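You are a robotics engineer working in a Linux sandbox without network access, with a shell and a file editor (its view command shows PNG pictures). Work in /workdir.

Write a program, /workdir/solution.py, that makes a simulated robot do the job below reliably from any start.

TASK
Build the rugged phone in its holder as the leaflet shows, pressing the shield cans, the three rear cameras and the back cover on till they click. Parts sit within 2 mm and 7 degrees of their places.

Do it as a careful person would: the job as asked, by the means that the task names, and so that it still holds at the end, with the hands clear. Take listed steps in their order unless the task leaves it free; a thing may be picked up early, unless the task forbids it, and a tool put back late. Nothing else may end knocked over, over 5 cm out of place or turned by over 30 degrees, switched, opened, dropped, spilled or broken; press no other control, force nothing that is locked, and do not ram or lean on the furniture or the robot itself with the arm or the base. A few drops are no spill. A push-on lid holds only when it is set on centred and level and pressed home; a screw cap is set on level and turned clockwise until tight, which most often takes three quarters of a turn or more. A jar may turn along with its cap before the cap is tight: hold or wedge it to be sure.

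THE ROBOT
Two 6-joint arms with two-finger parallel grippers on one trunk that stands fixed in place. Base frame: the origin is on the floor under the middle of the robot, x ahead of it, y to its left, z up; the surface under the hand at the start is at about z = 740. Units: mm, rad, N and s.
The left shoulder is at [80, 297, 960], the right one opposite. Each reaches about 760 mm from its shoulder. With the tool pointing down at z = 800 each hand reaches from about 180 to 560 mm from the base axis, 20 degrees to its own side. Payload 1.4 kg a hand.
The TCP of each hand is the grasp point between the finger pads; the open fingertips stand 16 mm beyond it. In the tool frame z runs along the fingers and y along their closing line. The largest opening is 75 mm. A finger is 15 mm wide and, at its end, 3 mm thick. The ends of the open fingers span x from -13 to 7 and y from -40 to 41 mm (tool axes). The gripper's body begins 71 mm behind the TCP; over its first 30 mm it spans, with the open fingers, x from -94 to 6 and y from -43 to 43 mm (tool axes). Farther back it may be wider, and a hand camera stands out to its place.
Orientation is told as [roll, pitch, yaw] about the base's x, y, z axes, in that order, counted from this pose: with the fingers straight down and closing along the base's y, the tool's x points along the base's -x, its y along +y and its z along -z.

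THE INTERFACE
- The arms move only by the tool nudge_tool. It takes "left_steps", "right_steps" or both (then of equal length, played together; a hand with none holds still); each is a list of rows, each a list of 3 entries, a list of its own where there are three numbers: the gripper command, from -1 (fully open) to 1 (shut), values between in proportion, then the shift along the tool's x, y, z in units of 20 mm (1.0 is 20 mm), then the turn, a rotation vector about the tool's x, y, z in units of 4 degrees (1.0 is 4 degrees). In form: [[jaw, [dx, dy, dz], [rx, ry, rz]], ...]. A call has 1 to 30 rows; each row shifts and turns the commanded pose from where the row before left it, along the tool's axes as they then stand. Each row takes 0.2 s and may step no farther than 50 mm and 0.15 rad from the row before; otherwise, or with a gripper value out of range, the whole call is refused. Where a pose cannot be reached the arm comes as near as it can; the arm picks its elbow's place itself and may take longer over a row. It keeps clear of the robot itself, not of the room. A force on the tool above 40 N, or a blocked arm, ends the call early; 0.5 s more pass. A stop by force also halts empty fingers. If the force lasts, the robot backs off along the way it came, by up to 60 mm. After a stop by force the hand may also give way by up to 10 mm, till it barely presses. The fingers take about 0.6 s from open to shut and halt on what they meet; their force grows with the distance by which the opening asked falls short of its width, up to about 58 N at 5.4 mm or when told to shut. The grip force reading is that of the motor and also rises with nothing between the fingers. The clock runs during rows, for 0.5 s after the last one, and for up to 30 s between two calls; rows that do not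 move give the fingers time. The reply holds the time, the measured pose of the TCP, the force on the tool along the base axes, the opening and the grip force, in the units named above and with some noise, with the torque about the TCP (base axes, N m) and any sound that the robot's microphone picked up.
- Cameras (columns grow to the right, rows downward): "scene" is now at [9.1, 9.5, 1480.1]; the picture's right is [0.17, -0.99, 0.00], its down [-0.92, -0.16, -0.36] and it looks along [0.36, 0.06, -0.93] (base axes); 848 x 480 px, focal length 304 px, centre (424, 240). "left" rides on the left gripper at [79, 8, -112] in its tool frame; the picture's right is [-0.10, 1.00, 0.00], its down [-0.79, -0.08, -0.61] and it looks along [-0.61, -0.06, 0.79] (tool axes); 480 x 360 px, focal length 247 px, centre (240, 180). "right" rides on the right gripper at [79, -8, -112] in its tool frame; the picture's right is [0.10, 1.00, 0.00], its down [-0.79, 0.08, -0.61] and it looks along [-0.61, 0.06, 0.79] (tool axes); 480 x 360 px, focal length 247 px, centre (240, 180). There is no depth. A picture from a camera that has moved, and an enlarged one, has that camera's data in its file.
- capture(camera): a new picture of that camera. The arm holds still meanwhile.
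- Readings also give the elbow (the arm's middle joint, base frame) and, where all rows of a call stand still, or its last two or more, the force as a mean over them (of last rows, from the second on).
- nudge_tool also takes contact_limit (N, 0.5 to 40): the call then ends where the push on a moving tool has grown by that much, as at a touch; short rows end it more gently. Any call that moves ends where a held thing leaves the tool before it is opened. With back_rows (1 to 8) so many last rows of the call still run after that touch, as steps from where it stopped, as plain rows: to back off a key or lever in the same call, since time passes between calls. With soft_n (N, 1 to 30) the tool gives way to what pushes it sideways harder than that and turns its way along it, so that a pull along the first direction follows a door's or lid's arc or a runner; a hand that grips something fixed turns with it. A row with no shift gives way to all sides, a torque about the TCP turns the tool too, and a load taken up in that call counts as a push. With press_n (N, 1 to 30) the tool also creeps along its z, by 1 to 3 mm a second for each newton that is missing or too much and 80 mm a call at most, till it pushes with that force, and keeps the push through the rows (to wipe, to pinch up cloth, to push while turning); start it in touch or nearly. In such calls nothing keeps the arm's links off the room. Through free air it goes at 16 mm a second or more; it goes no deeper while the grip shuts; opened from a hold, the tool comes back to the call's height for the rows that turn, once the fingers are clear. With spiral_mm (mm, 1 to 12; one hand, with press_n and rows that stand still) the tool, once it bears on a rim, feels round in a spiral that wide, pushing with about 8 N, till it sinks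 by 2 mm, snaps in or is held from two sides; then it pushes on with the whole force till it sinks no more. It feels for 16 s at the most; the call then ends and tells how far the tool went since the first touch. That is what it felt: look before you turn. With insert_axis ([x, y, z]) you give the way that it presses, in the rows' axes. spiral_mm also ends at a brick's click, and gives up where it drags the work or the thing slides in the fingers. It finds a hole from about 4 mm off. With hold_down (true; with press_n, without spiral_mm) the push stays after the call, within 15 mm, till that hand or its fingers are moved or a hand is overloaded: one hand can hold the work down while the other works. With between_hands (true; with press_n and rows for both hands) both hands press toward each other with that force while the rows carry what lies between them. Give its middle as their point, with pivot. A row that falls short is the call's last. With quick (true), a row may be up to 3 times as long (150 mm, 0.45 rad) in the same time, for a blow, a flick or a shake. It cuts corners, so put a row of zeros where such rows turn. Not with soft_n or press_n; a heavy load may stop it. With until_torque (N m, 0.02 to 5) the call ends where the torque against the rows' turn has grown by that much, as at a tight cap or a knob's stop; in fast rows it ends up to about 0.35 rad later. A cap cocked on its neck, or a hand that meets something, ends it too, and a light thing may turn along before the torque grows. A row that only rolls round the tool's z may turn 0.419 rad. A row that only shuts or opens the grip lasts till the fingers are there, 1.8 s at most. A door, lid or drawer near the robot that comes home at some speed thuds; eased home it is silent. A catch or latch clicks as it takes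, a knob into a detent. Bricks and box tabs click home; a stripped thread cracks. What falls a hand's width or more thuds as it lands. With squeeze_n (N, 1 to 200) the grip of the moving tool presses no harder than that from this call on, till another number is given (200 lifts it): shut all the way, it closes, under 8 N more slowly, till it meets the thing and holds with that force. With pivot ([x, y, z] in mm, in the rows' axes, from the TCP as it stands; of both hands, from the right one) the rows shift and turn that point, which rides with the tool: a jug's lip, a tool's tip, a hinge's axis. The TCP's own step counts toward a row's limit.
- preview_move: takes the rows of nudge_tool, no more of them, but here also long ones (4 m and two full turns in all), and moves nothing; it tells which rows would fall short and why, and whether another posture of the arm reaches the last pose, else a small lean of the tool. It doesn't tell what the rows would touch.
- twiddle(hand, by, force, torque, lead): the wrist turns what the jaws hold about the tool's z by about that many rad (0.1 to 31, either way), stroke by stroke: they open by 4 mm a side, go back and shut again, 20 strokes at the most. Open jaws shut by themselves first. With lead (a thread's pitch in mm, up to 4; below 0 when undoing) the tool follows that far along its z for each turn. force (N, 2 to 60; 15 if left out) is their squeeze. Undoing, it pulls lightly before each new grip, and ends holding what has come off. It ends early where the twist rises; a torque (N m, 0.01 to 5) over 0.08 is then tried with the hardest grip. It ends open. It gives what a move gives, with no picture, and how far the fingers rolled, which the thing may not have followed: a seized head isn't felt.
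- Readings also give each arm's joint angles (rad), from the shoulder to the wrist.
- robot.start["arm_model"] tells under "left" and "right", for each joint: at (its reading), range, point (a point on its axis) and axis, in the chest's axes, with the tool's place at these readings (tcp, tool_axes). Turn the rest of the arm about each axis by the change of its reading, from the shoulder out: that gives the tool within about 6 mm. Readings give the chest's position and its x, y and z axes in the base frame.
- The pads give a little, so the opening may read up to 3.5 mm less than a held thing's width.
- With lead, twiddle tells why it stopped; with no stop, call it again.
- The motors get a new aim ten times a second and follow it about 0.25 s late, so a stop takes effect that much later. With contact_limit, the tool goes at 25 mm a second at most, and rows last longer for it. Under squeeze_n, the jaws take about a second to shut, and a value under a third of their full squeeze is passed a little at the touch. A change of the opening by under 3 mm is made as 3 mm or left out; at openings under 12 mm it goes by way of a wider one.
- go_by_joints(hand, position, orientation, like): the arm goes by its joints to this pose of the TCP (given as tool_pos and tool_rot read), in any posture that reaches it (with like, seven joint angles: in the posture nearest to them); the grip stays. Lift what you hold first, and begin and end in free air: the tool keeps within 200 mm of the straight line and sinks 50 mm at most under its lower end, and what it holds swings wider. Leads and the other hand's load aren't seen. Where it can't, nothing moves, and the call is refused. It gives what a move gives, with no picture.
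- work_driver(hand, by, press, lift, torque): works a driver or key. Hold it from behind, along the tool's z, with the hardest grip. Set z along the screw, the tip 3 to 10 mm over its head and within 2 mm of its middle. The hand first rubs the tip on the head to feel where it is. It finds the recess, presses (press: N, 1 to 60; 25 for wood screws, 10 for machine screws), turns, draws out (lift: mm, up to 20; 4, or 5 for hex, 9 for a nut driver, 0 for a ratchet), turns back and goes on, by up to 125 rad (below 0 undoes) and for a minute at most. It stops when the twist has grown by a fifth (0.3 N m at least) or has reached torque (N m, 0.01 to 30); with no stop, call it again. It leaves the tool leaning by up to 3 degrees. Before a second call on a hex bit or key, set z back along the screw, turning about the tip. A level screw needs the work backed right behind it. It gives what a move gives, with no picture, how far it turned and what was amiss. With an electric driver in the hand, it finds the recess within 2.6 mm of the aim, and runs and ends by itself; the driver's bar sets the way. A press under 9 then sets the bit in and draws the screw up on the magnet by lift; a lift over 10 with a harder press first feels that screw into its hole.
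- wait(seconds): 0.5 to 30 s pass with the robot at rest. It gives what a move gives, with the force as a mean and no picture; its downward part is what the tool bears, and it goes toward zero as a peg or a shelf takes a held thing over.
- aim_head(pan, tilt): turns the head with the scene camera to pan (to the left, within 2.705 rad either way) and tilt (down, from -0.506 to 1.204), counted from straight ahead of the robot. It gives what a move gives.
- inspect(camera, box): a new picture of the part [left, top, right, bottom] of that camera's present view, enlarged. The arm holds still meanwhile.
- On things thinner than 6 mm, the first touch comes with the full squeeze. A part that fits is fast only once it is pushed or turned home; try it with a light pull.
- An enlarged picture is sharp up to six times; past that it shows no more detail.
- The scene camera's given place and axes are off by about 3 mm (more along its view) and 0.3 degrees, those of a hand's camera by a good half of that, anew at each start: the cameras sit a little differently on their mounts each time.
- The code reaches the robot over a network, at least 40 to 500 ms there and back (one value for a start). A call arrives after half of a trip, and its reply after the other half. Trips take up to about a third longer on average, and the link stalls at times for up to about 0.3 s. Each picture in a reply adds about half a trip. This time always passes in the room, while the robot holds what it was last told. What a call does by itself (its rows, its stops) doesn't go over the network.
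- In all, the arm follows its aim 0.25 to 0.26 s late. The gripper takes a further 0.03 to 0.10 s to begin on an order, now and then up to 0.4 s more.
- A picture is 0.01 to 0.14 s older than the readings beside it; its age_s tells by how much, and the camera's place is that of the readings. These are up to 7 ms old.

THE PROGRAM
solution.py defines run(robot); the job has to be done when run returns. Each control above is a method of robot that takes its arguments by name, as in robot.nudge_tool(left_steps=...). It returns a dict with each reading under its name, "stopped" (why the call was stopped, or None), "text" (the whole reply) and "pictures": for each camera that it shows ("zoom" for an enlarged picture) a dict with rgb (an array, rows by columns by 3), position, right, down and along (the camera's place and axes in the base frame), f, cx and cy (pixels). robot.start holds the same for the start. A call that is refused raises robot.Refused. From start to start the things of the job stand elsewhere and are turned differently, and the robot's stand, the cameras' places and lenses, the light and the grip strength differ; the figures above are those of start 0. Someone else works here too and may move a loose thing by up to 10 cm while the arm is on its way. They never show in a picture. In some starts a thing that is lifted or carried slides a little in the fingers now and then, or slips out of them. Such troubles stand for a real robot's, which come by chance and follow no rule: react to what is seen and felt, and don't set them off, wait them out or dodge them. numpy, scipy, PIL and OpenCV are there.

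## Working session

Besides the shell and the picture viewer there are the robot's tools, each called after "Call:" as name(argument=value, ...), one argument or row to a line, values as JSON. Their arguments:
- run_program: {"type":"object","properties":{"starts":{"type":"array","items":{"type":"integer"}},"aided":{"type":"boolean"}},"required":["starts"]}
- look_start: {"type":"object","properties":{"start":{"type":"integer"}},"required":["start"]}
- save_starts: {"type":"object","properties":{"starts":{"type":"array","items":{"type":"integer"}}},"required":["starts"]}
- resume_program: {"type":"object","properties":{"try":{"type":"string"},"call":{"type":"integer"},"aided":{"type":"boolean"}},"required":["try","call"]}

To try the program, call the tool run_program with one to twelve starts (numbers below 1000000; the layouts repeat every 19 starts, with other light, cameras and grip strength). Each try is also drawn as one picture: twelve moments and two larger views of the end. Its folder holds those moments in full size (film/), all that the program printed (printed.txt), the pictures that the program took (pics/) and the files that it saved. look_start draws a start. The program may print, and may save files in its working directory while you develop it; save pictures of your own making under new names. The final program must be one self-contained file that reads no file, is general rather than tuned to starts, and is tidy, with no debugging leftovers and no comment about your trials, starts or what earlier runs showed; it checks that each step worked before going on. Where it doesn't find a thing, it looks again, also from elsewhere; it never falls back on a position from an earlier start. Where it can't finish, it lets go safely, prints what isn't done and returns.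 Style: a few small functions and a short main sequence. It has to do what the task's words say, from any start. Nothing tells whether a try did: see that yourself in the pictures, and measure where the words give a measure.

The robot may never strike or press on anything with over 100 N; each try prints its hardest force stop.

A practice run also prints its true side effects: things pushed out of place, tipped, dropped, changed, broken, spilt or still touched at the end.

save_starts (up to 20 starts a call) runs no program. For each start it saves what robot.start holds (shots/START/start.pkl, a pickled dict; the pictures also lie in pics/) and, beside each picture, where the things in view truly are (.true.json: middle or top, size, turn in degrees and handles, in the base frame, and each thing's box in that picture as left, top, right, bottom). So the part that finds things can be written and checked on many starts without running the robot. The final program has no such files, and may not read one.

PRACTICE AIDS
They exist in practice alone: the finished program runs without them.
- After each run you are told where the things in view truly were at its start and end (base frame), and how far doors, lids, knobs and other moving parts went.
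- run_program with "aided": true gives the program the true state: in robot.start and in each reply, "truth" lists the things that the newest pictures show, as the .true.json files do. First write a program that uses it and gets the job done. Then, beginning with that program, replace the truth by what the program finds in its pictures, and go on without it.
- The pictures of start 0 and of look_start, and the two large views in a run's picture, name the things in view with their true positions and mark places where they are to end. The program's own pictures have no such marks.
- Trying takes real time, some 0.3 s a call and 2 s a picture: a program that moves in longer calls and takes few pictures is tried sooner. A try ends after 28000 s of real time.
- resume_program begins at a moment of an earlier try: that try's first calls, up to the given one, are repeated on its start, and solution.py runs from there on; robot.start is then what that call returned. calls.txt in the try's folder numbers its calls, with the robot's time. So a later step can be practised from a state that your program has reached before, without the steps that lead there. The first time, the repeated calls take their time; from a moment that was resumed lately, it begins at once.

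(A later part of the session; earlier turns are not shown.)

```bash
cd /workdir; ls; wc -l src/*.py; diff -r src src_080 | head -400
```

```text
__pycache__
dev
pics
runs
shots
solution.py
src
src_043
src_048
src_054
src_057
src_059
src_062
src_068
src_070
src_071
src_074
src_076
src_080
start0
v
    8 src/a_head.py
  154 src/b_model.py
   46 src/c_geom.py
  318 src/d_vision.py
  373 src/e_arm.py
  231 src/f_plan.py
  483 src/g_job.py
 1613 total
diff -r src/b_model.py src_080/b_model.py
142d141
< ORDER = list(PARTS)
diff -r src/c_geom.py src_080/c_geom.py
1,2d0
< 
< 
diff -r src/f_plan.py src_080/f_plan.py
8,9d7
< # How the hand leans back to let go of a part that it turns over.
< LET_GO = hand_pose((8, 0, 0.3), 0, -40) @ pose((-8, 0, 0))
28,49d25
< def add_tipped(name, way, rotation):
<     """Enters a part that has tipped over by quarter turns as a part of its own, with upright solids."""
<     solids = np.array(SHAPES[name])
<     size = np.abs(rotation) @ extent(name)
<     T = pose((0, 0, size[2] / 2), rotation) @ pose((0, 0, -extent(name)[2] / 2))
<     middle = carry(T, np.c_[solids[:, :2], solids[:, 4:6].mean(1)])
<     half = np.c_[solids[:, 2:4], np.ptp(solids[:, 4:6], axis=1) / 2] @ np.abs(rotation).T
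<     corner = solids[:, 6] * abs(rotation[2, 2])
<     if size[2] < 18 > min(size[:2]):
<         TIPPED[name][name + way] = T
<         SHAPES[name + way] = np.c_[middle[:, :2], half[:, :2], middle[:, 2:] + half[:, 2:] * SIDES, corner, solids[:, 7:]]
<         PARTS[name + way] = *PARTS[name][:2], tuple(size[:2]), max(size[2] / 2 - 1.5, 0.8)
< 
< 
< # For each part: the shapes that it has when it has tipped over, with its own pose in each.
< TIPPED = {name: {} for name in ORDER}
< for part in ORDER:
<     add_tipped(part, ' on its back', turn('x', 180).round())
<     add_tipped(part, ' on its side', turn('x', 90).round())
<     add_tipped(part, ' on its end', turn('y', 90).round())
< 
< 
198,231d173
< 
< 
< def turning_places(things):
<     """Level poses on the mat over which a hand can lean far back, with its fingers and its body just clear of everything."""
<     back = np.array([(np.interp(z, (0, 20, 87), (8, 26, 96)), y, z) for z in range(0, 88, 5) for y in np.linspace(-1, 1, 11) * (35 + z / 4)])
<     points = np.vstack([carry(LET_GO, back), patch((50, 70), 6)])
<     spots = [spot for spot in SPOTS if bare(things, spot + patch((50, 50), 7))]
<     return [T for spot in spots for yaw in range(0, 360, 30) for T in [flat(*spot, yaw)]
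<             if bare([], carry(T, points), (10, 110)) and (heights(things, carry(T, points)) < np.maximum(points[:, 2] - 2, 0.5)).all()]
< 
< 
< def plan_turn(arms, name, shape, source, things):
<     """The grip for a part that has tipped over, and where to put it: turned toward upright by the hand's lean if it can be, and
<     else as it lies, to a place where it can."""
<     middle, places = pose((0, 0, extent(shape)[2] / 2)), turning_places(things)
<     if not places:
<         raise Failed('there is no room to turn the ' + name)
<     level = flat(*(source @ middle)[:3, 3], yaw_of(source)) @ inv(middle)
<     # What faces the hand's camera comes to face up. From its back, a part turns most easily about its length.
<     top = (inv(level) @ source @ TIPPED[name][shape])[:3, 2]
<     gains = {yaw: extent(shape)[int(yaw % 180 == 0)] / 50 - top @ turn('z', yaw)[:, 0] for yaw in range(0, 360, 90)}
<     grips = [Grip(arm, shape, yaw, TILTS[-1], 0) for arm in arms for yaw in gains if gains[yaw] > max(gains.values()) - 0.15]
<     far = np.array([np.linalg.norm((T - source)[:2, 3]) / 100 for T in places])
<     costs = {arm: far + sum(strain(arm, [T @ hand for T in places]) for hand in (LET_GO, hand_pose((0, 0, 0), 0, TILTS[-1]))) for arm in arms}
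<     for grip in grips:
<         grip.cost += strain(grip.arm, [level @ grip.hand])[0] + costs[grip.arm].min()
<         grip.make_room({0: level}, things)
<     grip = min(grips, key=lambda grip: grip.cost)
<     if grip.cost < 22 and grip.arm.can_go(level @ grip.hand):
<         place = places[costs[grip.arm].argmin()] @ LET_GO @ inv(grip.hand)
<     else:
<         grip, place = plan(arms, shape, level, places[np.minimum(*costs.values()).argmin()] @ flat(0, 0, 0, -grip.yaw), things, 3)
<     grip.hand, grip.axes = inv(source) @ level @ [grip.hand, grip.axes]
<     return grip, place @ inv(level) @ source
diff -r src/g_job.py src_080/g_job.py
7c7
< CLEAR, SURE = 0.4, 1.25
---
> CLEAR = 0.4
140,141c140
<     """The score and the pose of a loose part near a guess, by wide and enlarged views in turn: of poses that look alike, the one
<     nearest to its last. The score is 0 if it isn't there."""
---
>     """The pose of a loose part near a guess, by wide and enlarged views in turn: of those that look alike, the one nearest to its last."""
144c143
<     starts += [resting(name, guess @ flat(0, 0, 0, yaw), others) for yaw in ((0, -20, 20) if name in ORDER else range(0, 180, 20))]
---
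>     starts += [resting(name, guess @ flat(0, 0, 0, yaw), others) for yaw in (0, -20, 20)]
151c150
<         if not 0.5 < score < SURE:
---
>         if not 0.5 < score < 1.25:
157,160c156,159
<     colours, needed = evidence(solids, T, close, others), 0.5 if np.linalg.norm((T - last)[:2, 3]) < 5 else 0.75
<     say('   examined', name, np.array([t[1] for t in found]), T[:3, 3], round(yaw_of(T), 1), 'lean', round(lean_of(T), 1), 'evidence', round(colours, 2), 'buried' * int(buried(name, T, others)))
<     if colours < max(0, needed - share) or share < 0.2 + needed / 4 or buried(name, T, others):
<         return 0, T
---
>     say('   examined', name, np.array([t[1] for t in found]), T[:3, 3], round(yaw_of(T), 1), 'lean', round(lean_of(T), 1), 'evidence', round(evidence(solids, T, close, others), 2), 'buried' * int(buried(name, T, others)))
>     needed = 0.5 if np.linalg.norm((T - last)[:2, 3]) < 5 else 0.75
>     if evidence(solids, T, close, others) < max(0, needed - share) or share < 0.2 + needed / 4 or buried(name, T, others):
>         raise Lost('this is not the ' + name)
165,178c164
<     return share + colours, T
< 
< 
< def recognise(name, guess, last, goal, views, others):
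<     """The shape that a loose part near a guess shows, which is its own unless it has tipped over, and the pose of that."""
<     score, T = identify(name, guess, last, goal, views, others)
<     matches = [(score and score + 0.15, name, T)]
<     for shape in TIPPED[name] if score < SURE else ():
<         score, T = identify(shape, guess, last, goal, views, others)
<         matches.append((score * (score > 0.8), shape, T))
<     score, shape, T = max(matches, key=lambda match: match[0])
<     if not score:
<         raise Lost('this is not the ' + name)
<     return shape, T
---
>     return T
181,183c167,169
< def seek(bench, name, last, likely):
<     """Searches for a part till it has been seen closely from two sides: at its last place if that is likely, round it, then twice
<     all over the mat. Gives its shape and pose."""
---
> def find(bench, name, last, likely=False):
>     """Searches for a part till it has been seen closely from two sides: at its last place if that is likely, round it, then twice all over the mat."""
>     bench.where.pop(name, None)
189c175,177
<             return recognise(name, guess, last, bench.goal(name), views, bench.things())
---
>             bench.where[name] = identify(name, guess, last, bench.goal(name), views, bench.things())
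>             bench.just_found = name
>             return
194,206d181
< def find(bench, name, last, likely=False):
<     """Notes where a part lies, after setting it upright if it has tipped over."""
<     bench.where.pop(name, None)
<     for _ in range(8):
<         shape, T = seek(bench, name, last, likely)
<         bench.where[shape], bench.just_found = T, shape
<         if shape == name:
<             return
<         T = turn_over(bench, name, shape)
<         last, likely = resting(name, pose(carry(T, (0, 0, extent(name)[2] / 2)), T[:3, :3]), bench.things()), True
<     raise Failed('the %s cannot be set upright' % name)
< 
< 
232,248d206
< def shut(grip, target, leeway):
<     """Shuts the fingers on a part in two steps, since the joints may creep once they move. Tells whether the hand has kept its height."""
<     arm, opening = grip.arm, grip.arm.jaw
<     with suppress(Stopped):
<         arm.grip(min(grip.width + 4, opening))
<         if abs(arm.miss(target)[2]) < leeway:
<             arm.grip(0, squeeze_n=30)
<         if abs(arm.miss(target)[2]) < leeway:
<             return True
<     say('  crept', arm.miss(target), arm.jaw)
<     with suppress(Stopped):
<         if arm.jaw == 0:
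<             arm.bear(target, 2)
<     arm.grip(opening)
<     return False
< 
< 
261,262c219,228
<         if arm.settle(target, np.array([1.2, 2, 0.45]) * leeway, 3) and shut(grip, target, leeway):
<             break
---
>         if arm.settle(target, np.array([1.2, 2, 0.45]) * leeway, 3):
>             with suppress(Stopped):
>                 arm.grip(0, squeeze_n=30)
>                 if abs(arm.miss(target)[2]) < leeway:
>                     break
>             # The joints have crept while the fingers shut: the part is set back before they open.
>             say('  crept', arm.miss(target))
>             with suppress(Stopped):
>                 arm.bear(target, 2)
>             arm.grip(opening)
305c271
<         if arm.snapped or goal[2, 3] < FLOOR - 1 or -2.5 < off[2, 3] < seated + refusals / 3 and aside < 1 + attempt / 8:
---
>         if arm.snapped or goal[2, 3] <= FOAM or -2.5 < off[2, 3] < seated + refusals / 3 and aside < 1 + attempt / 8:
346,359d311
< def turn_over(bench, name, shape):
<     """Takes a part that has tipped over one step toward upright, and gives its pose as it was let go."""
<     print('Setting the %s upright.' % shape)
<     grip, place = plan_turn(bench.arms, name, shape, bench.where[shape], bench.things(shape))
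<     say('TURN', shape, grip.arm.side, grip.yaw, grip.tilt, 'cost', round(grip.cost, 2), grip.gaps, 'to', place[:3, 3], round(lean_of(place)), 'clock', grip.arm.reply['clock'])
<     with suppress(Failed):
<         pick(bench, grip)
<         put(bench, grip, place)
<         release(bench)
<     if bench.grip:
<         lay_aside(bench)
<     return bench.where.pop(shape) @ TIPPED[name][shape]
< 
< 
423c375
<     fitted = ORDER[:ORDER.index(upto)]
---
>     fitted = list(PARTS)[:list(PARTS).index(upto)]
462c414
<     bench, todo = Bench(robot), list(ORDER)
---
>     bench, todo = Bench(robot), list(PARTS)
```

```bash
cd /workdir; cat src/g_job.py
```

```text
# ---------------------------------------------------------------- finding

# How far a part may be from where it is expected, along and about its axes.
RESTING, LEFT, LOOSE = (3, 3, 0.05, 0.3, 0.3, 8), (1, 1, 0.2, 2, 2, 3), (6, 6, 6, 12, 12, 8)
CLEAR, SURE = 0.4, 1.25
STATIONS = [np.array([x, y, 0]) for x in (-150, 0) for y in (-260, -90, 90, 260)]


class Bench:
    """The arms, what lies where in the mat frame, and the grip on the part that is in a hand."""

    def __init__(self, robot):
        self.robot, self.arms = robot, [Arm(robot, side) for side in ('left', 'right')]
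        self.grip, self.just_found, self.detours = None, None, Counter()
        self.where = {name: kit_place(name) for name in KIT}

    def things(self, *skip):
        return [(solids, np.eye(4)) for solids in (BOARD, HOLDER, FRAME)] + [(SHAPES[name], T) for name, T in self.where.items() if name not in skip]

    def goal(self, name):
        place, base = PARTS[name][:2]
        return (self.where[base] if base else np.eye(4)) @ pose(place)

    def in_place(self, name, T=None):
        off = inv(self.goal(name)) @ (self.where[name] if T is None else T)
        return np.hypot(*off[:2, 3]) < PLAY.get(name, 1.8) and -2.5 < off[2, 3] < 1.9 + (name in CLICKS) and lean_of(off) < 6 and abs(yaw_of(off)) < 6

    def take(self, arm):
        """Gets the other arm out of the way of one that is to work over the mat."""
        for other in self.arms:
            if other is not arm:
                other.park()


def find_mat(bench):
    """Finds the mat with the scene camera, before or after the arms make way, or else with a hand's, and tells the arms where it is."""
    whole, found = BOARD + HOLDER + FRAME, []
    for camera, lean, needed in (('scene', 0.1, 0.55), ('scene', 0.1, 0.35), ('left', 4, 0.35), ('right', 4, 0.35)):
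        picture = bench.robot.capture(camera=camera)['pictures'][camera]
        view = View(picture, camera_pose(picture))
        guess = search(whole, view, [], (480, 0, 748), 420, 0.3, 3)[1]
        found += [locate(whole, guess @ flat(0, 0, 0, yaw), [view], [], (10, 10, 1, lean, lean, 2), 10) for yaw in (0, 180)]
        mat, share = max(found, key=lambda match: match[1])
        say('mat', camera, mat[:3, 3], round(yaw_of(mat), 2), np.array([match[1] for match in found]))
        for arm in bench.arms:
            arm.park()
        if share > needed:
            for arm in bench.arms:
                arm.errors[9:] = *mat[:3, 3], yaw_of(mat)
            return
    raise Failed('the mat is not in sight')


def lookout(arm):
    """A pose high over the mat on an arm's own side."""
    return best_hand([arm], (-60, 130 if arm.side == 'left' else -130, 90), (0, 0, 0))[1]


def take_bearings(bench, arm):
    bench.take(arm)
    arm.go(lookout(arm), 75)
    arm.look(bench.things())
    say('first look', arm.side, np.array(arm.share), arm.errors)


def calibrate(bench, arm):
    """Corrects the mount of an arm's camera by how it shows the fingertips over bare mat, at spot after spot till two agree."""
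    bench.take(arm)
    start, eyes = lookout(arm), []
    hand = pose((0, 0, 36), start[:3, :3])
    eye, tips = carry(hand, arm.mount[:3, 3]), carry(hand, FINGERTIPS)
    behind = np.vstack([eye + (tip - eye) * eye[2] / (eye[2] - tip[2]) + patch((34, 30), 8) for tip in tips])
    hands = [pose(spot) @ hand for spot in SPOTS if bare(bench.things(), spot + behind)]
    costs = strain(arm, hands) + [np.linalg.norm((hand - start)[:3, 3]) / 100 for hand in hands]
    for k in np.argsort(costs)[:24:3]:
        with suppress(Failed):
            arm.go(hands[k], 75)
            arm.look(bench.things())
            eye = arm.find_eye()
            eyes += [eye] * (eye is not None)
        if any(np.linalg.norm(other - eyes[-1]) < 0.6 for other in eyes[:-1]):
            break
    if not eyes:
        raise Failed('the fingertips are not clear in the pictures')
    arm.mount = pose(np.median(eyes, 0), arm.mount[:3, :3])
    arm.cov[:6, :6] += np.eye(6) * 0.01 ** 2
    arm.look(bench.things())


def look_at(bench, arm, name, T):
    """A wide and an enlarged view of a part that is expected at a pose."""
    size = extent(name)
    return arm.look(bench.things(name), [(SHAPES[name], T)], (carry(T, (0, 0, size[2] / 2)), max(70, 1.4 * size.max())))


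def go_over(bench, point, spot):
    """Takes an open hand to where a point lies at a spot of the hand's frame, and gives its arm."""
    arm, hand = best_hand(bench.arms, point, spot)
    bench.take(arm)
    arm.go(hand, 75)
    return arm


def survey(bench, name, point):
    """Looks down round a point from high up, and gives the pose of the best match for a part."""
    view = go_over(bench, point, (35, 0, -210)).look(bench.things(), close=(point, 380))[1]
    score, T = search(SHAPES[name], view, bench.things(), point, 160, 1.3, 6)
    say('  search', name, point, round(score, 3), T[:3, 3], round(yaw_of(T)))
    if score < 0.16:
        raise Lost('nothing here looks like the ' + name)
    ray = T[:3, 3] - view.T[:3, 3]
    return pose(ray / ray[2] * max(heights(bench.things(), T[None, :3, 3])[0], 0)) @ T


def resting(name, T, things):
    """The pose in which a part would lie on the things, level or leaning, over the place of a given pose."""
    points = patch(extent(name)[:2] - 2, 4)
    ground = heights(things, carry(flat(*T[:2, 3], 0, yaw_of(T)), points))
    a, b, z = linprog((0, 0, 1), -(points + (0, 0, 1)), -ground, bounds=[(-0.6, 0.6), (-0.6, 0.6), (None, None)]).x
    return flat(*T[:2, 3], z, yaw_of(T)) @ pose(rotation=turn('xy', *np.degrees(np.arctan((b, -a)))))


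def buried(name, T, things):
    """Whether a part at a pose would be sunk in the things: all of its underside, or a good share of its top."""
    points = patch(extent(name)[:2] - 2, 4)
    top = heights([(SHAPES[name], np.eye(4))], points)
    under, over = carry(T, points), carry(T, np.c_[points[:, :2], top][top > 0])
    return np.mean(heights(things, under) > under[:, 2] + 2.5) > 0.8 or np.mean(heights(things, over) > over[:, 2] + 1.5) > 0.2


def examine(name, starts, views, others, spread, reach=0):
    """The pose of a part that the views speak for most, fitted from each of the starts, with its score."""
    found = [locate(SHAPES[name], T, views[1::2] if reach else views, others, spread, reach) for T in starts]
    return [(share + evidence(SHAPES[name], T, views[1::2], others) - buried(name, T, others), T) for T, share in found]


def identify(name, guess, last, goal, views, others):
    """The score and the pose of a loose part near a guess, by wide and enlarged views in turn: of poses that look alike, the one
    nearest to its last. The score is 0 if it isn't there."""
    solids, close, chance = SHAPES[name], views[1::2], np.random.default_rng(0)
    starts = [guess @ pose(rotation=turn('xy', *lean)) for lean in ((0, 0), (20, 0), (-20, 0), (0, 9), (0, -9))]
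    starts += [resting(name, guess @ flat(0, 0, 0, yaw), others) for yaw in ((0, -20, 20) if name in ORDER else range(0, 180, 20))]
    starts += [T @ flat(0, 0, 0, 180) for T in starts]
    found = examine(name, [T for T in (guess, goal) if np.linalg.norm((T - guess)[:2, 3]) < 20], views, others, LEFT)
    for _ in range(4):
        rough = sorted(examine(name, starts, views, others, LOOSE, 15), key=lambda match: -match[0])
        found += examine(name, [T for _, T in rough[:4]], views, others, LOOSE)
        score, T = max(found, key=lambda match: match[0])
        if not 0.5 < score < SURE:
            break
        starts = [resting(name, near @ flat(*chance.normal(0, 3, 4)), others) @ pose(rotation=turn('xy', *chance.normal(0, (6, 3))))
                  for near in (guess, T, rough[0][1]) * 5]
    found = [locate(solids, T @ flat(0, 0, 0, yaw), views, others, LOOSE) for yaw in range(0, 360, 90)]
    T, share = max(found, key=lambda match: match[1] - abs(yaw_of(inv(last) @ match[0])) / 3000)
    colours, needed = evidence(solids, T, close, others), 0.5 if np.linalg.norm((T - last)[:2, 3]) < 5 else 0.75
    say('   examined', name, np.array([t[1] for t in found]), T[:3, 3], round(yaw_of(T), 1), 'lean', round(lean_of(T), 1), 'evidence', round(colours, 2), 'buried' * int(buried(name, T, others)))
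    if colours < max(0, needed - share) or share < 0.2 + needed / 4 or buried(name, T, others):
        return 0, T
    ground = heights(others, carry(T, patch(extent(name)[:2] - 2, 4))).max()
    if lean_of(T) < 3 + 40 / extent(name).max() and abs(T[2, 3] - ground) < (1.5 if name in FLAT else 3):
        T = locate(solids, flat(*T[:2, 3], ground, yaw_of(T)), views, others, RESTING)[0]
        say('   level', T[:3, 3], round(yaw_of(T), 1))
    return share + colours, T


def recognise(name, guess, last, goal, views, others):
    """The shape that a loose part near a guess shows, which is its own unless it has tipped over, and the pose of that."""
    score, T = identify(name, guess, last, goal, views, others)
    matches = [(score and score + 0.15, name, T)]
    for shape in TIPPED[name] if score < SURE else ():
        score, T = identify(shape, guess, last, goal, views, others)
        matches.append((score * (score > 0.8), shape, T))
    score, shape, T = max(matches, key=lambda match: match[0])
    if not score:
        raise Lost('this is not the ' + name)
    return shape, T


def seek(bench, name, last, likely):
    """Searches for a part till it has been seen closely from two sides: at its last place if that is likely, round it, then twice
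    all over the mat. Gives its shape and pose."""
    near = last[:3, 3] * (1, 1, 0)
    for point in [None] * likely + 2 * sorted([near, *STATIONS], key=lambda point: np.linalg.norm(point - near)):
        with suppress(Failed):
            guess = last if point is None else survey(bench, name, point)
            views = join(look_at(bench, go_over(bench, guess[:3, 3], (-10, 40 * s, -55)), name, guess) for s in SIDES)
            return recognise(name, guess, last, bench.goal(name), views, bench.things())
        say('  not found:', point)
    raise Failed('the %s is not to be found' % name)


def find(bench, name, last, likely=False):
    """Notes where a part lies, after setting it upright if it has tipped over."""
    bench.where.pop(name, None)
    for _ in range(8):
        shape, T = seek(bench, name, last, likely)
        bench.where[shape], bench.just_found = T, shape
        if shape == name:
            return
        T = turn_over(bench, name, shape)
        last, likely = resting(name, pose(carry(T, (0, 0, extent(name)[2] / 2)), T[:3, :3]), bench.things()), True
    raise Failed('the %s cannot be set upright' % name)


def spot(solids, T, views, others, spread, axes=np.eye(4)):
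    """A thing's pose and the share of its edges found: next to a guess, or some mm off if edges and colours match better there."""
    near, far = (locate(solids, T, views, others, spread, reach, axes) for reach in (0, 5))
    if far[1] > max(near[1] + 0.12, 0.45):
        return max(near, far, key=lambda match: evidence(solids, match[0], views[1:], others))
    return near


def see(bench, arm, name, spread):
    """Looks at a part where it was last known to be. Gives the evidence that it is there, and notes just where if that is clear."""
    solids, T, others = SHAPES[name], bench.where[name], bench.things(name)
    views = look_at(bench, arm, name, T)
    found, share = spot(solids, T, views, others, spread)
    if name in (FLAT if spread is RESTING else PLAY):
        sized = locate(solids, found, views, others, (3, 3, 1.5, *spread[3:]))
        if sized[1] > share and not bench.in_place(name, sized[0]):
            found, share = sized
    say('    see', np.array(arm.share), round(share, 2), brief(inv(T) @ found), 'ev', round(evidence(solids, found, views[1:], others), 2))
    there = evidence(solids, found, views[1:], others) + 0.55 * (share > 0.45)
    bench.where[name] = found if there > CLEAR else T
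    return there


# ---------------------------------------------------------------- handling

def shut(grip, target, leeway):
    """Shuts the fingers on a part in two steps, since the joints may creep once they move. Tells whether the hand has kept its height."""
    arm, opening = grip.arm, grip.arm.jaw
    with suppress(Stopped):
        arm.grip(min(grip.width + 4, opening))
        if abs(arm.miss(target)[2]) < leeway:
            arm.grip(0, squeeze_n=30)
        if abs(arm.miss(target)[2]) < leeway:
            return True
    say('  crept', arm.miss(target), arm.jaw)
    with suppress(Stopped):
        if arm.jaw == 0:
            arm.bear(target, 2)
    arm.grip(opening)
    return False


def pick(bench, grip):
    """Takes a part into the hand."""
    arm, name = grip.arm, grip.name
    bench.take(arm)
    opening = min(grip.width + grip.gaps[0], 75)
    arm.go(above(bench.where[name] @ grip.hand, 14), opening)
    sure, bench.just_found = bench.just_found == name, None
    for attempt in range(8):
        # Once it has been seen, the fingers may hide a small part.
        if see(bench, arm, name, RESTING) < (-0.2 if (attempt or sure) and name not in FLAT else CLEAR):
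            raise Lost('the %s is not where it was' % name)
        target, leeway = bench.where[name] @ grip.hand, 1 + attempt / 7
        if arm.settle(target, np.array([1.2, 2, 0.45]) * leeway, 3) and shut(grip, target, leeway):
            break
    else:
        raise Failed('the fingers do not get round the ' + name)
    bench.grip = grip
    # The fingers have centred the part between them, and squared it unless it is round.
    off = step_of(inv(grip.axes) @ grip.hand @ inv(arm.pose()) @ bench.where[name] @ grip.axes)
    grip.held = inv(grip.hand) @ grip.axes @ step_pose(off * (1, 0, 1, 1, 1, name in ROUND)) @ inv(grip.axes)
    say('  gripped', round(arm.width, 2), 'of', grip.width, 'in hand', off[:3], np.degrees(off[3:]))
    if not grip.holds():
        raise Lost('the fingers missed the ' + name)


def see_held(bench, grip):
    """Checks that the part is still in the hand, notes if it has slid or turned there, and gives its pose by a fresh look."""
    arm, name = grip.arm, grip.name
    if not grip.holds():
        raise Lost('the %s has slipped out' % name)
    views = look_at(bench, arm, name, arm.pose() @ grip.held)
    T, spread = arm.pose() @ grip.held, (2, 0.1, 1 if name in FLAT else 0.1, 0.3, 2, 3 if name in ROUND else 0.3)
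    found, share = spot(SHAPES[name], T, views, bench.things(name), spread, grip.axes)
    corners = patch(extent(name), 100)
    slid = share > 0.55 and np.abs(carry(inv(T) @ found, corners) - corners)[:, :2].max() > 0.8
    say('    in hand', round(share, 2), brief(inv(T @ grip.axes) @ found @ grip.axes), 'SLID' * int(slid))
    if slid:
        grip.held = inv(arm.pose()) @ found
    return arm.pose() @ grip.held


def put(bench, grip, goal):
    """Carries the held part to a goal and lowers it there, anew till it has gone all the way down."""
    arm, name, target, refusals = grip.arm, grip.name, goal @ inv(grip.held), 0
    rim = max(heights(bench.things(name), carry(goal, patch(extent(name)[:2] + 4, 1.5))).max() - goal[2, 3], 0)
    seated = max(overlap(bench.things(name), target, grip.width, 0) + 1, SEATED.get(name, 1.7))
    level, slant, hover = CARRY + max(grip.axes[2, 3] - 3, 0), SLANTS.get(name, 0), rim + max(3.5, rim / 2)
    arm.go(above(target, hover + 4.5), 0, level)
    see_held(bench, grip)
    for attempt in range(12):
        target = goal @ inv(grip.held)
        arm.settle(arm.over(target, hover, slant), (0.8, 0.8, 1.5) if rim > 5 else (1.2, 1.2, 1.5))
        arm.bear(above(target, 0.5), 4, slant)
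        off = inv(goal) @ see_held(bench, grip)
        aside = np.abs(off[:2, 3]).max()
        say('  down', attempt, 'rim', round(rim, 1), round(seated, 1), np.array(arm.share), brief(off), 'F', arm.force, 'snapped' * arm.snapped, 'width', arm.width)
        if arm.snapped or goal[2, 3] < FLOOR - 1 or -2.5 < off[2, 3] < seated + refusals / 3 and aside < 1 + attempt / 8:
            return
        refusals += aside < 1
        if refusals == 3:
            break
    raise Failed('the %s does not seat' % name)


def release(bench):
    """Lets go of the held part and lifts the hand off it."""
    grip, bench.grip = bench.grip, None
    arm = grip.arm
    bench.where[grip.name] = arm.pose() @ grip.held
    a = arm.pose()  # dev
    arm.grip(min(max(grip.width, arm.width) + grip.gaps[1], 75))
    say('  released', np.zeros(3), (arm.pose() - a)[:3, 3], round(arm.width - arm.jaw, 1))
    arm.lift(14)


def lay_aside(bench):
    """After a mishap: lets go of what a hand still holds, on a free place if it can, and else right under the hand."""
    grip = bench.grip
    arm, name, things = grip.arm, grip.name, bench.things(grip.name)
    arm.note(bench.robot.wait(seconds=2))
    T, last = arm.pose() @ grip.held, bench.where[name]
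    with suppress(Failed):
        if arm.width > 2.5 and (abs(T[2, 3] - last[2, 3]) > 3 or np.linalg.norm((T - last)[:2, 3]) > 8):
            cost, _, place = stopover(bench.arms, name, [grip], T[:3, 3], bench.goal(name), things)
            say('  laying aside', name, cost, place is not None and place[:3, 3])
            if cost < np.inf:
                put(bench, grip, place)
    T = arm.pose() @ grip.held
    fall = min(heights(things, carry(T, patch(extent(name)[:2] - 4, 2))).max() - T[2, 3], 0)
    with suppress(Failed):
        if arm.width > 2.5:
            arm.bear(above(arm.pose(), fall), 2)
    with suppress(Failed):
        release(bench)
    bench.where[name] = above(T, fall)


def turn_over(bench, name, shape):
    """Takes a part that has tipped over one step toward upright, and gives its pose as it was let go."""
    print('Setting the %s upright.' % shape)
    grip, place = plan_turn(bench.arms, name, shape, bench.where[shape], bench.things(shape))
    say('TURN', shape, grip.arm.side, grip.yaw, grip.tilt, 'cost', round(grip.cost, 2), grip.gaps, 'to', place[:3, 3], round(lean_of(place)), 'clock', grip.arm.reply['clock'])
    with suppress(Failed):
        pick(bench, grip)
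        put(bench, grip, place)
        release(bench)
    if bench.grip:
        lay_aside(bench)
    return bench.where.pop(shape) @ TIPPED[name][shape]


def move(bench, name, aside=False):
    """Takes a part to its goal, or one leg toward it. After a mishap it finds the part again instead."""
    grip = None
    try:
        detour = -1000 if aside else 3 + 3 * bench.detours[name]
        grip, place = plan(bench.arms, name, bench.where[name], bench.goal(name), bench.things(name), detour)
        say(name, grip.arm.side, grip.yaw, grip.tilt, 'cost', round(grip.cost, 2), grip.gaps, '' if place[2, 3] > FOAM else ('via', place[:3, 3], yaw_of(place)), 'clock', grip.arm.reply['clock'])
        pick(bench, grip)
        put(bench, grip, place)
        release(bench)
        # Let go, a part sinks to its seat; one that has yet to click stays a little above it.
        T, fitted = bench.where[name], place[2, 3] > FOAM
        bench.detours[name] += not fitted
        bench.where[name] = flat(*T[:2, 3], place[2, 3] + 1.2 * (fitted and name in CLICKS and not grip.arm.snapped), yaw_of(T))
        if see(bench, grip.arm, name, LEFT) < CLEAR or fitted and not bench.in_place(name):
            say('  left', brief(inv(place) @ bench.where[name]))
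            raise Lost('the %s lies amiss' % name)
        say('  left', brief(inv(place) @ bench.where[name]))
    except Failed as why:
        print('Trying the %s again: %s.' % (name, why))
        say('FAILED', name, why, [(arm.side, arm.width) for arm in bench.arms], bench.grip is not None)
        if grip and not isinstance(why, Lost):
            grip.arm.setbacks[name, grip.yaw] += 1
        if bench.grip:
            lay_aside(bench)
        find(bench, name, bench.where[name], likely=True)


def press(bench, name):
    """Presses on a part with the shut fingers, harder each time, till it clicks. Tells whether it is home."""
    arm, hand = best_hand(bench.arms, carry(bench.where[name], (0, 0, extent(name)[2])), (-5, 0, 0), TILTS[TILTS > 0])
    bench.take(arm)
    arm.go(above(hand, 10), 0)
    forces, rests = [15, 22, 30, 42, 60], []
    for _ in range(10):
        look_at(bench, arm, name, bench.where[name])
        arm.settle(arm.over(hand, 4), (1.5, 1.5, 1.5), 3)
        arm.bear(hand, 3)
        miss = arm.miss(hand) + (0, 0, (bench.where[name] - bench.goal(name))[2, 3])
        say('  on', miss, 'snapped' * arm.snapped)
        if np.hypot(*miss[:2]) < 2 and not arm.snapped:
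            rests.append(miss[2])
            arm.push(forces.pop(0))
        arm.lift(10)
        if arm.snapped or not forces:
            break
    # A part that lies as deep as its seat and takes the hardest push has clicked unheard.
    return arm.snapped or not forces and np.mean(rests) < 0.7


# ---------------------------------------------------------------- the job

def uncover(bench, name):
    """Lays aside on the mat whatever leans on a part."""
    for other in 3 * list(bench.where):
        T = bench.where[other]
        if other != name and lean_of(T) > 3 and (heights([(SHAPES[name], bench.where[name])], carry(T, patch(extent(other)[:2] + 4, 3))) > 0).any():
            say('clearing', other)
            move(bench, other, aside=True)


def review(bench, upto):
    """Looks again at the loose parts that lie open in the phone. If a jolt has shaken one out, checks them all closely and puts them back."""
    fitted = ORDER[:ORDER.index(upto)]
    names = [name for name in fitted if name not in CLICKS and not buried(name, bench.where[name], bench.things(name))]
    for name in names:
        say('review', name)
        T = bench.where[name]
        if see(bench, go_over(bench, T[:3, 3], (-10, 0, -55)), name, LEFT) < CLEAR or not bench.in_place(name):
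            say('FAILED review', name)
            find(bench, name, T, likely=True)
    if all(map(bench.in_place, names)):
        return
    for name in names:
        find(bench, name, bench.where[name], likely=True)
    for name in 6 * names:
        if not bench.in_place(name):
            move(bench, name)
    if not all(map(bench.in_place, names)):
        raise Failed('parts that have been shaken out do not go back in')


def fit_part(bench, name):
    """Puts one part in its place in the phone, and clicks it in if it is of that kind."""
    uncover(bench, name)
    for arm in bench.arms:
        arm.snapped = False
    for _ in range(10):
        if name in ('battery', 'back cover'):
            review(bench, name)
        move(bench, name)
        if name not in CLICKS and bench.in_place(name):
            return
        with suppress(Failed):
            if name in CLICKS and (any(arm.snapped for arm in bench.arms) or bench.in_place(name) and press(bench, name)):
                bench.where[name] = bench.goal(name)
                return
        say('AGAIN', name, brief(inv(bench.goal(name)) @ bench.where[name]))
    raise Failed('the %s does not go in' % name)


def run(robot):
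    bench, todo = Bench(robot), list(ORDER)
    try:
        find_mat(bench)
        bracket = bench.where.pop('camera bracket')
        for arm in bench.arms:
            take_bearings(bench, arm)
        find(bench, 'back cover', pose(2 * MAT_MIDDLE))
        find(bench, 'camera bracket', bracket)
        for arm in bench.arms[::-1]:
            calibrate(bench, arm)
        while todo:
            fit_part(bench, todo[0])
            say('DONE', todo[0], round(time.time() - T0))
            todo.pop(0)
    except (Failed, robot.Refused) as why:
        print('Stopped because %s. Not fitted: %s.' % (why, ', '.join(todo)))
        say('GAVE UP', why)
        if bench.grip:
            lay_aside(bench)
    for arm in bench.arms:
        with suppress(Failed):
            arm.park()
```

```bash
cd /workdir; cat src/a_head.py src/b_model.py src/c_geom.py; cat dev/final.sh dev/mk.sh
```

```text
from collections import Counter
from contextlib import suppress

import cv2
import numpy as np
from scipy.optimize import linprog
from scipy.spatial.transform import Rotation


# ---------------------------------------------------------------- shapes
# Lengths are in mm. The "mat frame" has its origin on the mat under the phone's middle, x across the phone and
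# y toward its camera end. A shape is a list of upright solids, turned as the part lies in the phone.

MAT, TABLE, PINK, NAVY = (85, 145, 200), (165, 160, 150), (230, 175, 185), (40, 50, 110)
WHITE, SILVER, STEEL, GREY = (232, 228, 212), (205, 203, 200), (120, 145, 170), (135, 135, 137)
DARK, CHARCOAL, BLACK, JET, ORANGE, BROWN = (70, 70, 70), (60, 60, 60), (50, 50, 50), (38, 38, 38), (228, 128, 48), (150, 75, 30)
PCB, GREEN, RED, BLUE, GOLD = (50, 78, 136), (35, 115, 55), (235, 95, 85), (65, 100, 195), (205, 165, 75)
FOAM, FLOOR, PCB_TOP, WALL = 7.85, 15.4, 1.45, 2.5
SIDES = (-1, 1)


def box(x, y, sx, sy, z0, z1, top, side=None, corner=0.0):
    """One solid: middle, half sizes, heights, corner radius, colour of its top and of its sides."""
    return [[x, y, sx / 2, sy / 2, z0, z1, corner, *top, *(side or np.multiply(top, 0.75))]]


def disc(x, y, d, z0, z1, top, side=None):
    return box(x, y, d, d, z0, z1, top, side, d / 2)


def label(x, y, sx, sy, z, colour, corner=0.0):
    return box(x, y, sx, sy, z - 0.3, z + 0.05, colour, colour, corner)


def dot(x, y, d, z, colour):
    return label(x, y, d, d, z, colour, d / 2)


def join(shapes):
    return sum(shapes, [])


def fence(x, y, sx, sy, z0, z1, thick, colour, side):
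    """Four walls round an opening of sx by sy."""
    return join(box(x + s * (sx + thick) / 2, y, thick, sy + 2 * thick, z0, z1, colour, side)
                + box(x, y + s * (sy + thick) / 2, sx, thick, z0, z1, colour, side) for s in SIDES)


def pocket(x, y, sx, sy, floor=ORANGE, wall=BROWN):
    return label(x, y, sx + 0.5, sy + 0.5, FLOOR, floor) + fence(x, y, sx + 0.5, sy + 0.5, FLOOR, FLOOR + 1.5, 1.1, GREY, wall) \
        + fence(x, y, sx + 2.7, sy + 2.7, FLOOR, FLOOR + WALL, 0.4, GREY, GREY)


def socket(x, y, sx, sy):
    top = PCB_TOP + WALL
    return label(x, y, sx + 0.8, sy + 0.8, PCB_TOP, BLACK) + fence(x, y, sx + 0.8, sy + 0.8, PCB_TOP, top - 1.15, 0.9, SILVER, BLACK) \
        + fence(x, y, sx + 2.6, sy + 2.6, top - 1.2, top, 0.35, SILVER, SILVER) + fence(x, y, sx + 3.3, sy + 3.3, PCB_TOP, top, 0.03, SILVER, PCB)


def lens(size, ring):
    return box(0, 0, size - 0.15, size - 0.15, 0, 5.7, SILVER, STEEL, 1) + label(0, 0, size - 1.45, size - 1.45, 6.45, BLACK) \
        + disc(0, 0, size - 2.3, 6.5, 8.35, ring) + dot(0, 0, size - 4.55, 8.35, BLACK) + dot(0, 0, size * 0.29, 8.4, NAVY)


def can(size, columns, colour, side):
    return box(0, 0, size - 0.2, 9.8, 0, 3.7, colour, side, 1) \
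        + join(dot(4 * k - 2 * columns + 2, 2 * s, 0.95, 3.95, DARK) for k in range(columns) for s in SIDES)


def window(x0, x1, x, size):
    """The strip of the bracket's plate from x0 to x1, with a square window at x."""
    return join(box((a + b) / 2, 0, b - a, 35, 3.9, 5.5, CHARCOAL) for a, b in ((x0, x - size / 2), (x + size / 2, x1))) \
        + join(box(x, (a + b) / 2, size, b - a, 3.9, 5.5, CHARCOAL) for a, b in ((-17.5, 6.5 - size / 2), (6.5 + size / 2, 17.5)))


MAT_SHAPE = box(-62.2, 0, 328.6, 698.8, -8, 0, MAT, (150, 130, 90), 5)
MAT_MIDDLE = np.array([*MAT_SHAPE[0][:2], 0])
HOLDER = box(0, 0, 108, 198, 0, 11.55, WHITE, (170, 175, 170), 7) + join(
    box(45.25 * a, 78.4 * b, 6.1, 30, 11.55, 14.8, WHITE) + box(26.8 * a, 90.3 * b, 30.9, 6.1, 11.55, 14.8, WHITE) for a in SIDES for b in SIDES)
FRAME = box(0, 0, 81.8, 171.9, 11.55, FLOOR, GREY, BLACK, 10) + join(
    box(38.1 * s, 0, 1.5, 151.5, FLOOR, FLOOR + WALL, GREY, DARK) + box(0, 83.1 * s, 61.5, 1.5, FLOOR, FLOOR + WALL, GREY, DARK) for s in SIDES) \
    + pocket(26, 74, 12, 12) + pocket(0, 74, 20, 12) + pocket(-26, 74, 15, 12) + pocket(26.25, -56.5, 17.5, 15) + pocket(-21, -56.5, 28, 15) \
    + pocket(32.6, 14, 5, 20) + pocket(-32.6, -34, 5, 20) + pocket(0, -10, 54, 70, DARK, BLACK) + dot(5, -56.5, 13.5, FLOOR + 1.45, ORANGE) \
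    + join(disc(x, y, 2.9, FLOOR, 25.4, GOLD, (150, 105, 30)) for x, y in ((30, 36.5), (-32.5, 36.5), (32.5, -34), (-32.5, 14), (17, -72), (-12, -72)))
ANTENNA = box(0, 0, 4.95, 20, 0, 6.15, GREEN, corner=1) + join(label(0, 4.72 * k, 3.1, 3.1, 6.2, (240, 210, 110)) for k in (-1.5, -0.5, 0.5, 1.5))
SHAPES = {
    'main board': box(0, 0, 71.9, 35, 0, PCB_TOP, PCB, corner=2) + socket(22.5, 6.5, 12, 12) + socket(1, 6.5, 14, 14)
    + socket(-23, 6.5, 17, 17) + socket(14, -10.5, 17, 10) + socket(-16, -10.5, 24, 10),
    'headphone socket': box(0, 0, 14.95, 11.9, 0, 6.3, WHITE, corner=1) + label(0, 0, 5.4, 11.3, 6.35, BLACK),
    'earpiece': box(0, 0, 19.75, 11.75, 0, 6.35, BLACK, corner=1) + label(0, 0, 16.1, 8.55, 6.4, (150, 150, 145), 2),
    'selfie camera': box(0, 0, 11.8, 11.8, 0, 5.3, CHARCOAL, JET, 1) + disc(0, 0, 8, 5.3, 6.9, CHARCOAL, BLACK) + dot(0, 0, 6.6, 6.9, JET)
    + dot(0, 0, 2.6, 6.95, NAVY),
    'long shield can': can(24, 5, SILVER, STEEL),
    'short shield can': can(17, 3, GOLD, (115, 115, 70)),
    'large camera': lens(17, BLACK),
    'medium camera': lens(14, BLUE),
    'small camera': lens(12, (200, 55, 45)),
    'camera bracket': window(-36, -10, -23, 18.6) + window(-10, 12, 1, 15.6) + window(12, 36, 22.5, 13.6),
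    'loudspeaker': box(0, 0, 27.75, 14.7, 0, 6.8, BLACK, corner=1) + label(0, 0, 22.55, 10.6, 6.85, (150, 150, 145), 2.5),
    'vibration motor': disc(0, 0, 12.9, 0, 6, (170, 170, 165), STEEL) + dot(0, 0, 9.1, 6.55, BLUE),
    'sim reader': box(0, 0, 17.25, 14.65, 0, 5.8, SILVER, STEEL, 1) + label(0, 0, 14.75, 6.05, 5.9, (85, 80, 65)),
    'charge port board': box(0, 0, 46, 14, 0, PCB_TOP, PCB, corner=1) + box(0.1, -3.3, 8.6, 7.6, PCB_TOP, 4.35, (155, 150, 142), GREY, 1)
    + join(label(*mark, PCB_TOP, GREY) for mark in ((15.1, -1, 3.4, 3.4), (-18.2, -4.95, 1.6, 3.7), (-16.75, -1.95, 1.7, 1.9), (-12.8, 4.8, 1.6, 2)))
    + label(15.1, -1, 2.6, 2.6, PCB_TOP + 0.05, BLACK),
    'port guard': box(0, 0, 50, 14.1, 3.9, 5.45, WHITE, corner=1.5) + join(box(21.7 * s, 0, 1.5, 11.7, 0, 3.9, WHITE) for s in SIDES)
    + dot(17, 2.1, 3.9, 5.45, GREY) + dot(-12, 2.1, 3.9, 5.45, GREY),
    'far antenna strip': ANTENNA,
    'near antenna strip': ANTENNA,
    'battery': box(0, 0, 53.9, 70.1, 0, 7, (215, 212, 212), (160, 170, 185), 2) + label(0, 30.45, 52.3, 7.65, 7, RED)
    + box(0, 36.6, 12, 3.8, 0.8, 4.3, (205, 125, 50)),
    'charging coil': box(0, 0, 72, 56, 0, 1.4, DARK, corner=2.5) + disc(0, 0, 41.6, 1.4, 4.4, (190, 120, 70), (110, 60, 30)) + dot(0, 0, 16.6, 4.4, DARK),
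    'back cover': box(0, 3.9, 81.7, 171.3, 0, 14.85, (225, 115, 60), (160, 70, 30), 9) + box(0, 58.15, 67.8, 24, 14.85, 15.45, BLACK, corner=4)
    + box(0, 0, 25.2, 71.5, 14.85, 23.4, BLACK, corner=4),
}
# The kit's foam blocks: middle, size, and the turn in degrees of the part that belongs on each.
KIT = {
    'main board': (3, 160, 49.8, 21.8, 0), 'headphone socket': (43, 322, 12, 9, 0), 'earpiece': (43, 225, 9, 17, 90),
    'selfie camera': (43, 275, 9, 9, 0), 'long shield can': (-27, 225, 21, 7, 0), 'short shield can': (-27, 275, 7, 14, 90),
    'large camera': (-97, 225, 14, 14, 0), 'medium camera': (-97, 275, 11, 11, 0), 'small camera': (-97, 322, 9, 9, 0),
    'camera bracket': (-132, 160, 69.9, 30, 0), 'loudspeaker': (43, -255, 25, 12, 0), 'vibration motor': (43, -315, 10, 10, 0),
    'sim reader': (-22, -255, 12, 14.5, 90), 'charge port board': (-127, -255, 35.9, 9.9, 0), 'port guard': (-127, -315, 45.9, 10.8, 0),
    'far antenna strip': (-12, -315, 4.9, 17, 0), 'near antenna strip': (-57, -315, 4.9, 17, 0),
    'battery': (13, -170, 39.9, 54, 0), 'charging coil': (-122, -170, 53.9, 40, 0),
}
BOARD = MAT_SHAPE + join(box(x, y, sx, sy, 0, FOAM, PINK, (185, 140, 160)) for x, y, sx, sy, _ in KIT.values())
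# The parts in the leaflet's order: the place in the phone, the part that it is measured from, the width to grip
# across x and across y, and how far above its underside the fingers end, either way or each way.
PARTS = {
    'main board': ((0, 47.5, 17.5), None, (72, 35), -0.4),
    'headphone socket': ((-26, 74, FLOOR), None, (15, 12), 2.9),
    'earpiece': ((0, 74, FLOOR), None, (20, 12), 2.9),
    'selfie camera': ((26, 74, FLOOR), None, (12, 12), 3.0),
    'long shield can': ((-16, -10.5, PCB_TOP), 'main board', (24, 10), 1.5),
    'short shield can': ((14, -10.5, PCB_TOP), 'main board', (17, 10), 1.5),
    'large camera': ((-23, 6.5, PCB_TOP), 'main board', (17, 17), 2.6),
    'medium camera': ((1, 6.5, PCB_TOP), 'main board', (14, 14), 2.6),
    'small camera': ((22.5, 6.5, PCB_TOP), 'main board', (12, 12), 2.6),
    'camera bracket': ((0, 47.5, 18.2 + PCB_TOP), None, (72, 35), (2.2, 3.4)),
    'loudspeaker': ((-21, -56.5, FLOOR), None, (28, 15), 3.2),
    'vibration motor': ((5, -56.5, FLOOR), None, (13, 13), 2.8),
    'sim reader': ((26.25, -56.5, FLOOR), None, (17.5, 15), 2.7),
    'charge port board': ((0, -74.1, 17.4), None, (46, 14), -0.6),
    'port guard': ((0, -74.1, 17.4 + PCB_TOP), None, (50, 14), (2.2, 3.4)),
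    'far antenna strip': ((32.6, 14, FLOOR), None, (5, 20), 2.9),
    'near antenna strip': ((-32.6, -34, FLOOR), None, (5, 20), 2.9),
    'battery': ((0, -10, FLOOR), None, (54, 70), 2.8),
    'charging coil': ((0, -10, FLOOR + 7), None, (41.6, 41.6), 1.75),
    'back cover': ((0, -3.9, FLOOR), None, (25.5, 71), 16.3),
}
ORDER = list(PARTS)
ROUND = ('vibration motor', 'charging coil')
FIRM = (BOARD, HOLDER, FRAME, SHAPES['main board'])
THIN = ('main board', 'charge port board')
# Parts that come down at a slant toward y, to pass their neighbours, and parts that the fingers may open only so far round.
SLANTS, SNUG = {'battery': -0.17}, {'charging coil': 8}
# How far from its place a part may seem to lie, where that is less than usual: farther off, the battery rides on its pocket's wall.
PLAY = {'battery': 1.5}
# Wide parts, whose size in a picture tells how far off they are.
FLAT = (*THIN, 'camera bracket', 'port guard', 'battery', 'charging coil')
CLICKS = ('long shield can', 'short shield can', 'large camera', 'medium camera', 'small camera', 'back cover')
# How far above its seat a part may be let go, where that is not as usual: a narrow one tips over if it rests on a rim.
SEATED = {'far antenna strip': 1, 'near antenna strip': 1, 'camera bracket': 1, **dict.fromkeys(CLICKS, 2.3)}


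# ---------------------------------------------------------------- poses

def pose(p=(0, 0, 0), rotation=np.eye(3)):
    T = np.eye(4)
    T[:3, :3], T[:3, 3] = rotation, p
    return T


def turn(axes, *degrees):
    return Rotation.from_euler(axes, degrees if len(degrees) > 1 else degrees[0], degrees=True).as_matrix()


def flat(x, y, z, yaw=0.0):
    return pose((x, y, z), turn('z', yaw))


def inv(T):
    return pose(-T[:3, :3].T @ T[:3, 3], T[:3, :3].T)


def carry(T, points):
    return np.asarray(points, float) @ T[:3, :3].T + T[:3, 3]


def step_pose(step):
    return pose(step[:3], Rotation.from_rotvec(step[3:]).as_matrix())


def step_of(T):
    return np.r_[T[:3, 3], Rotation.from_matrix(T[:3, :3]).as_rotvec()]


def yaw_of(T):
    return np.degrees(np.arctan2(T[1, 0], T[0, 0]))


def lean_of(T):
    return np.degrees(np.arccos(np.clip(T[2, 2], -1, 1)))


def unit(v):
    return v / (np.linalg.norm(v, axis=-1, keepdims=True) + 1e-9)


#!/bin/bash
# the program without its logging
cd /workdir; cat src/[a-x]_*.py | grep -vE '^\s*say\(|# dev$' > ${1:-solution.py}
#!/bin/bash
cd /workdir; cat src/[a-x]_*.py dev/pre.py dev/hooks.py dev/$1.py > solution.py
```

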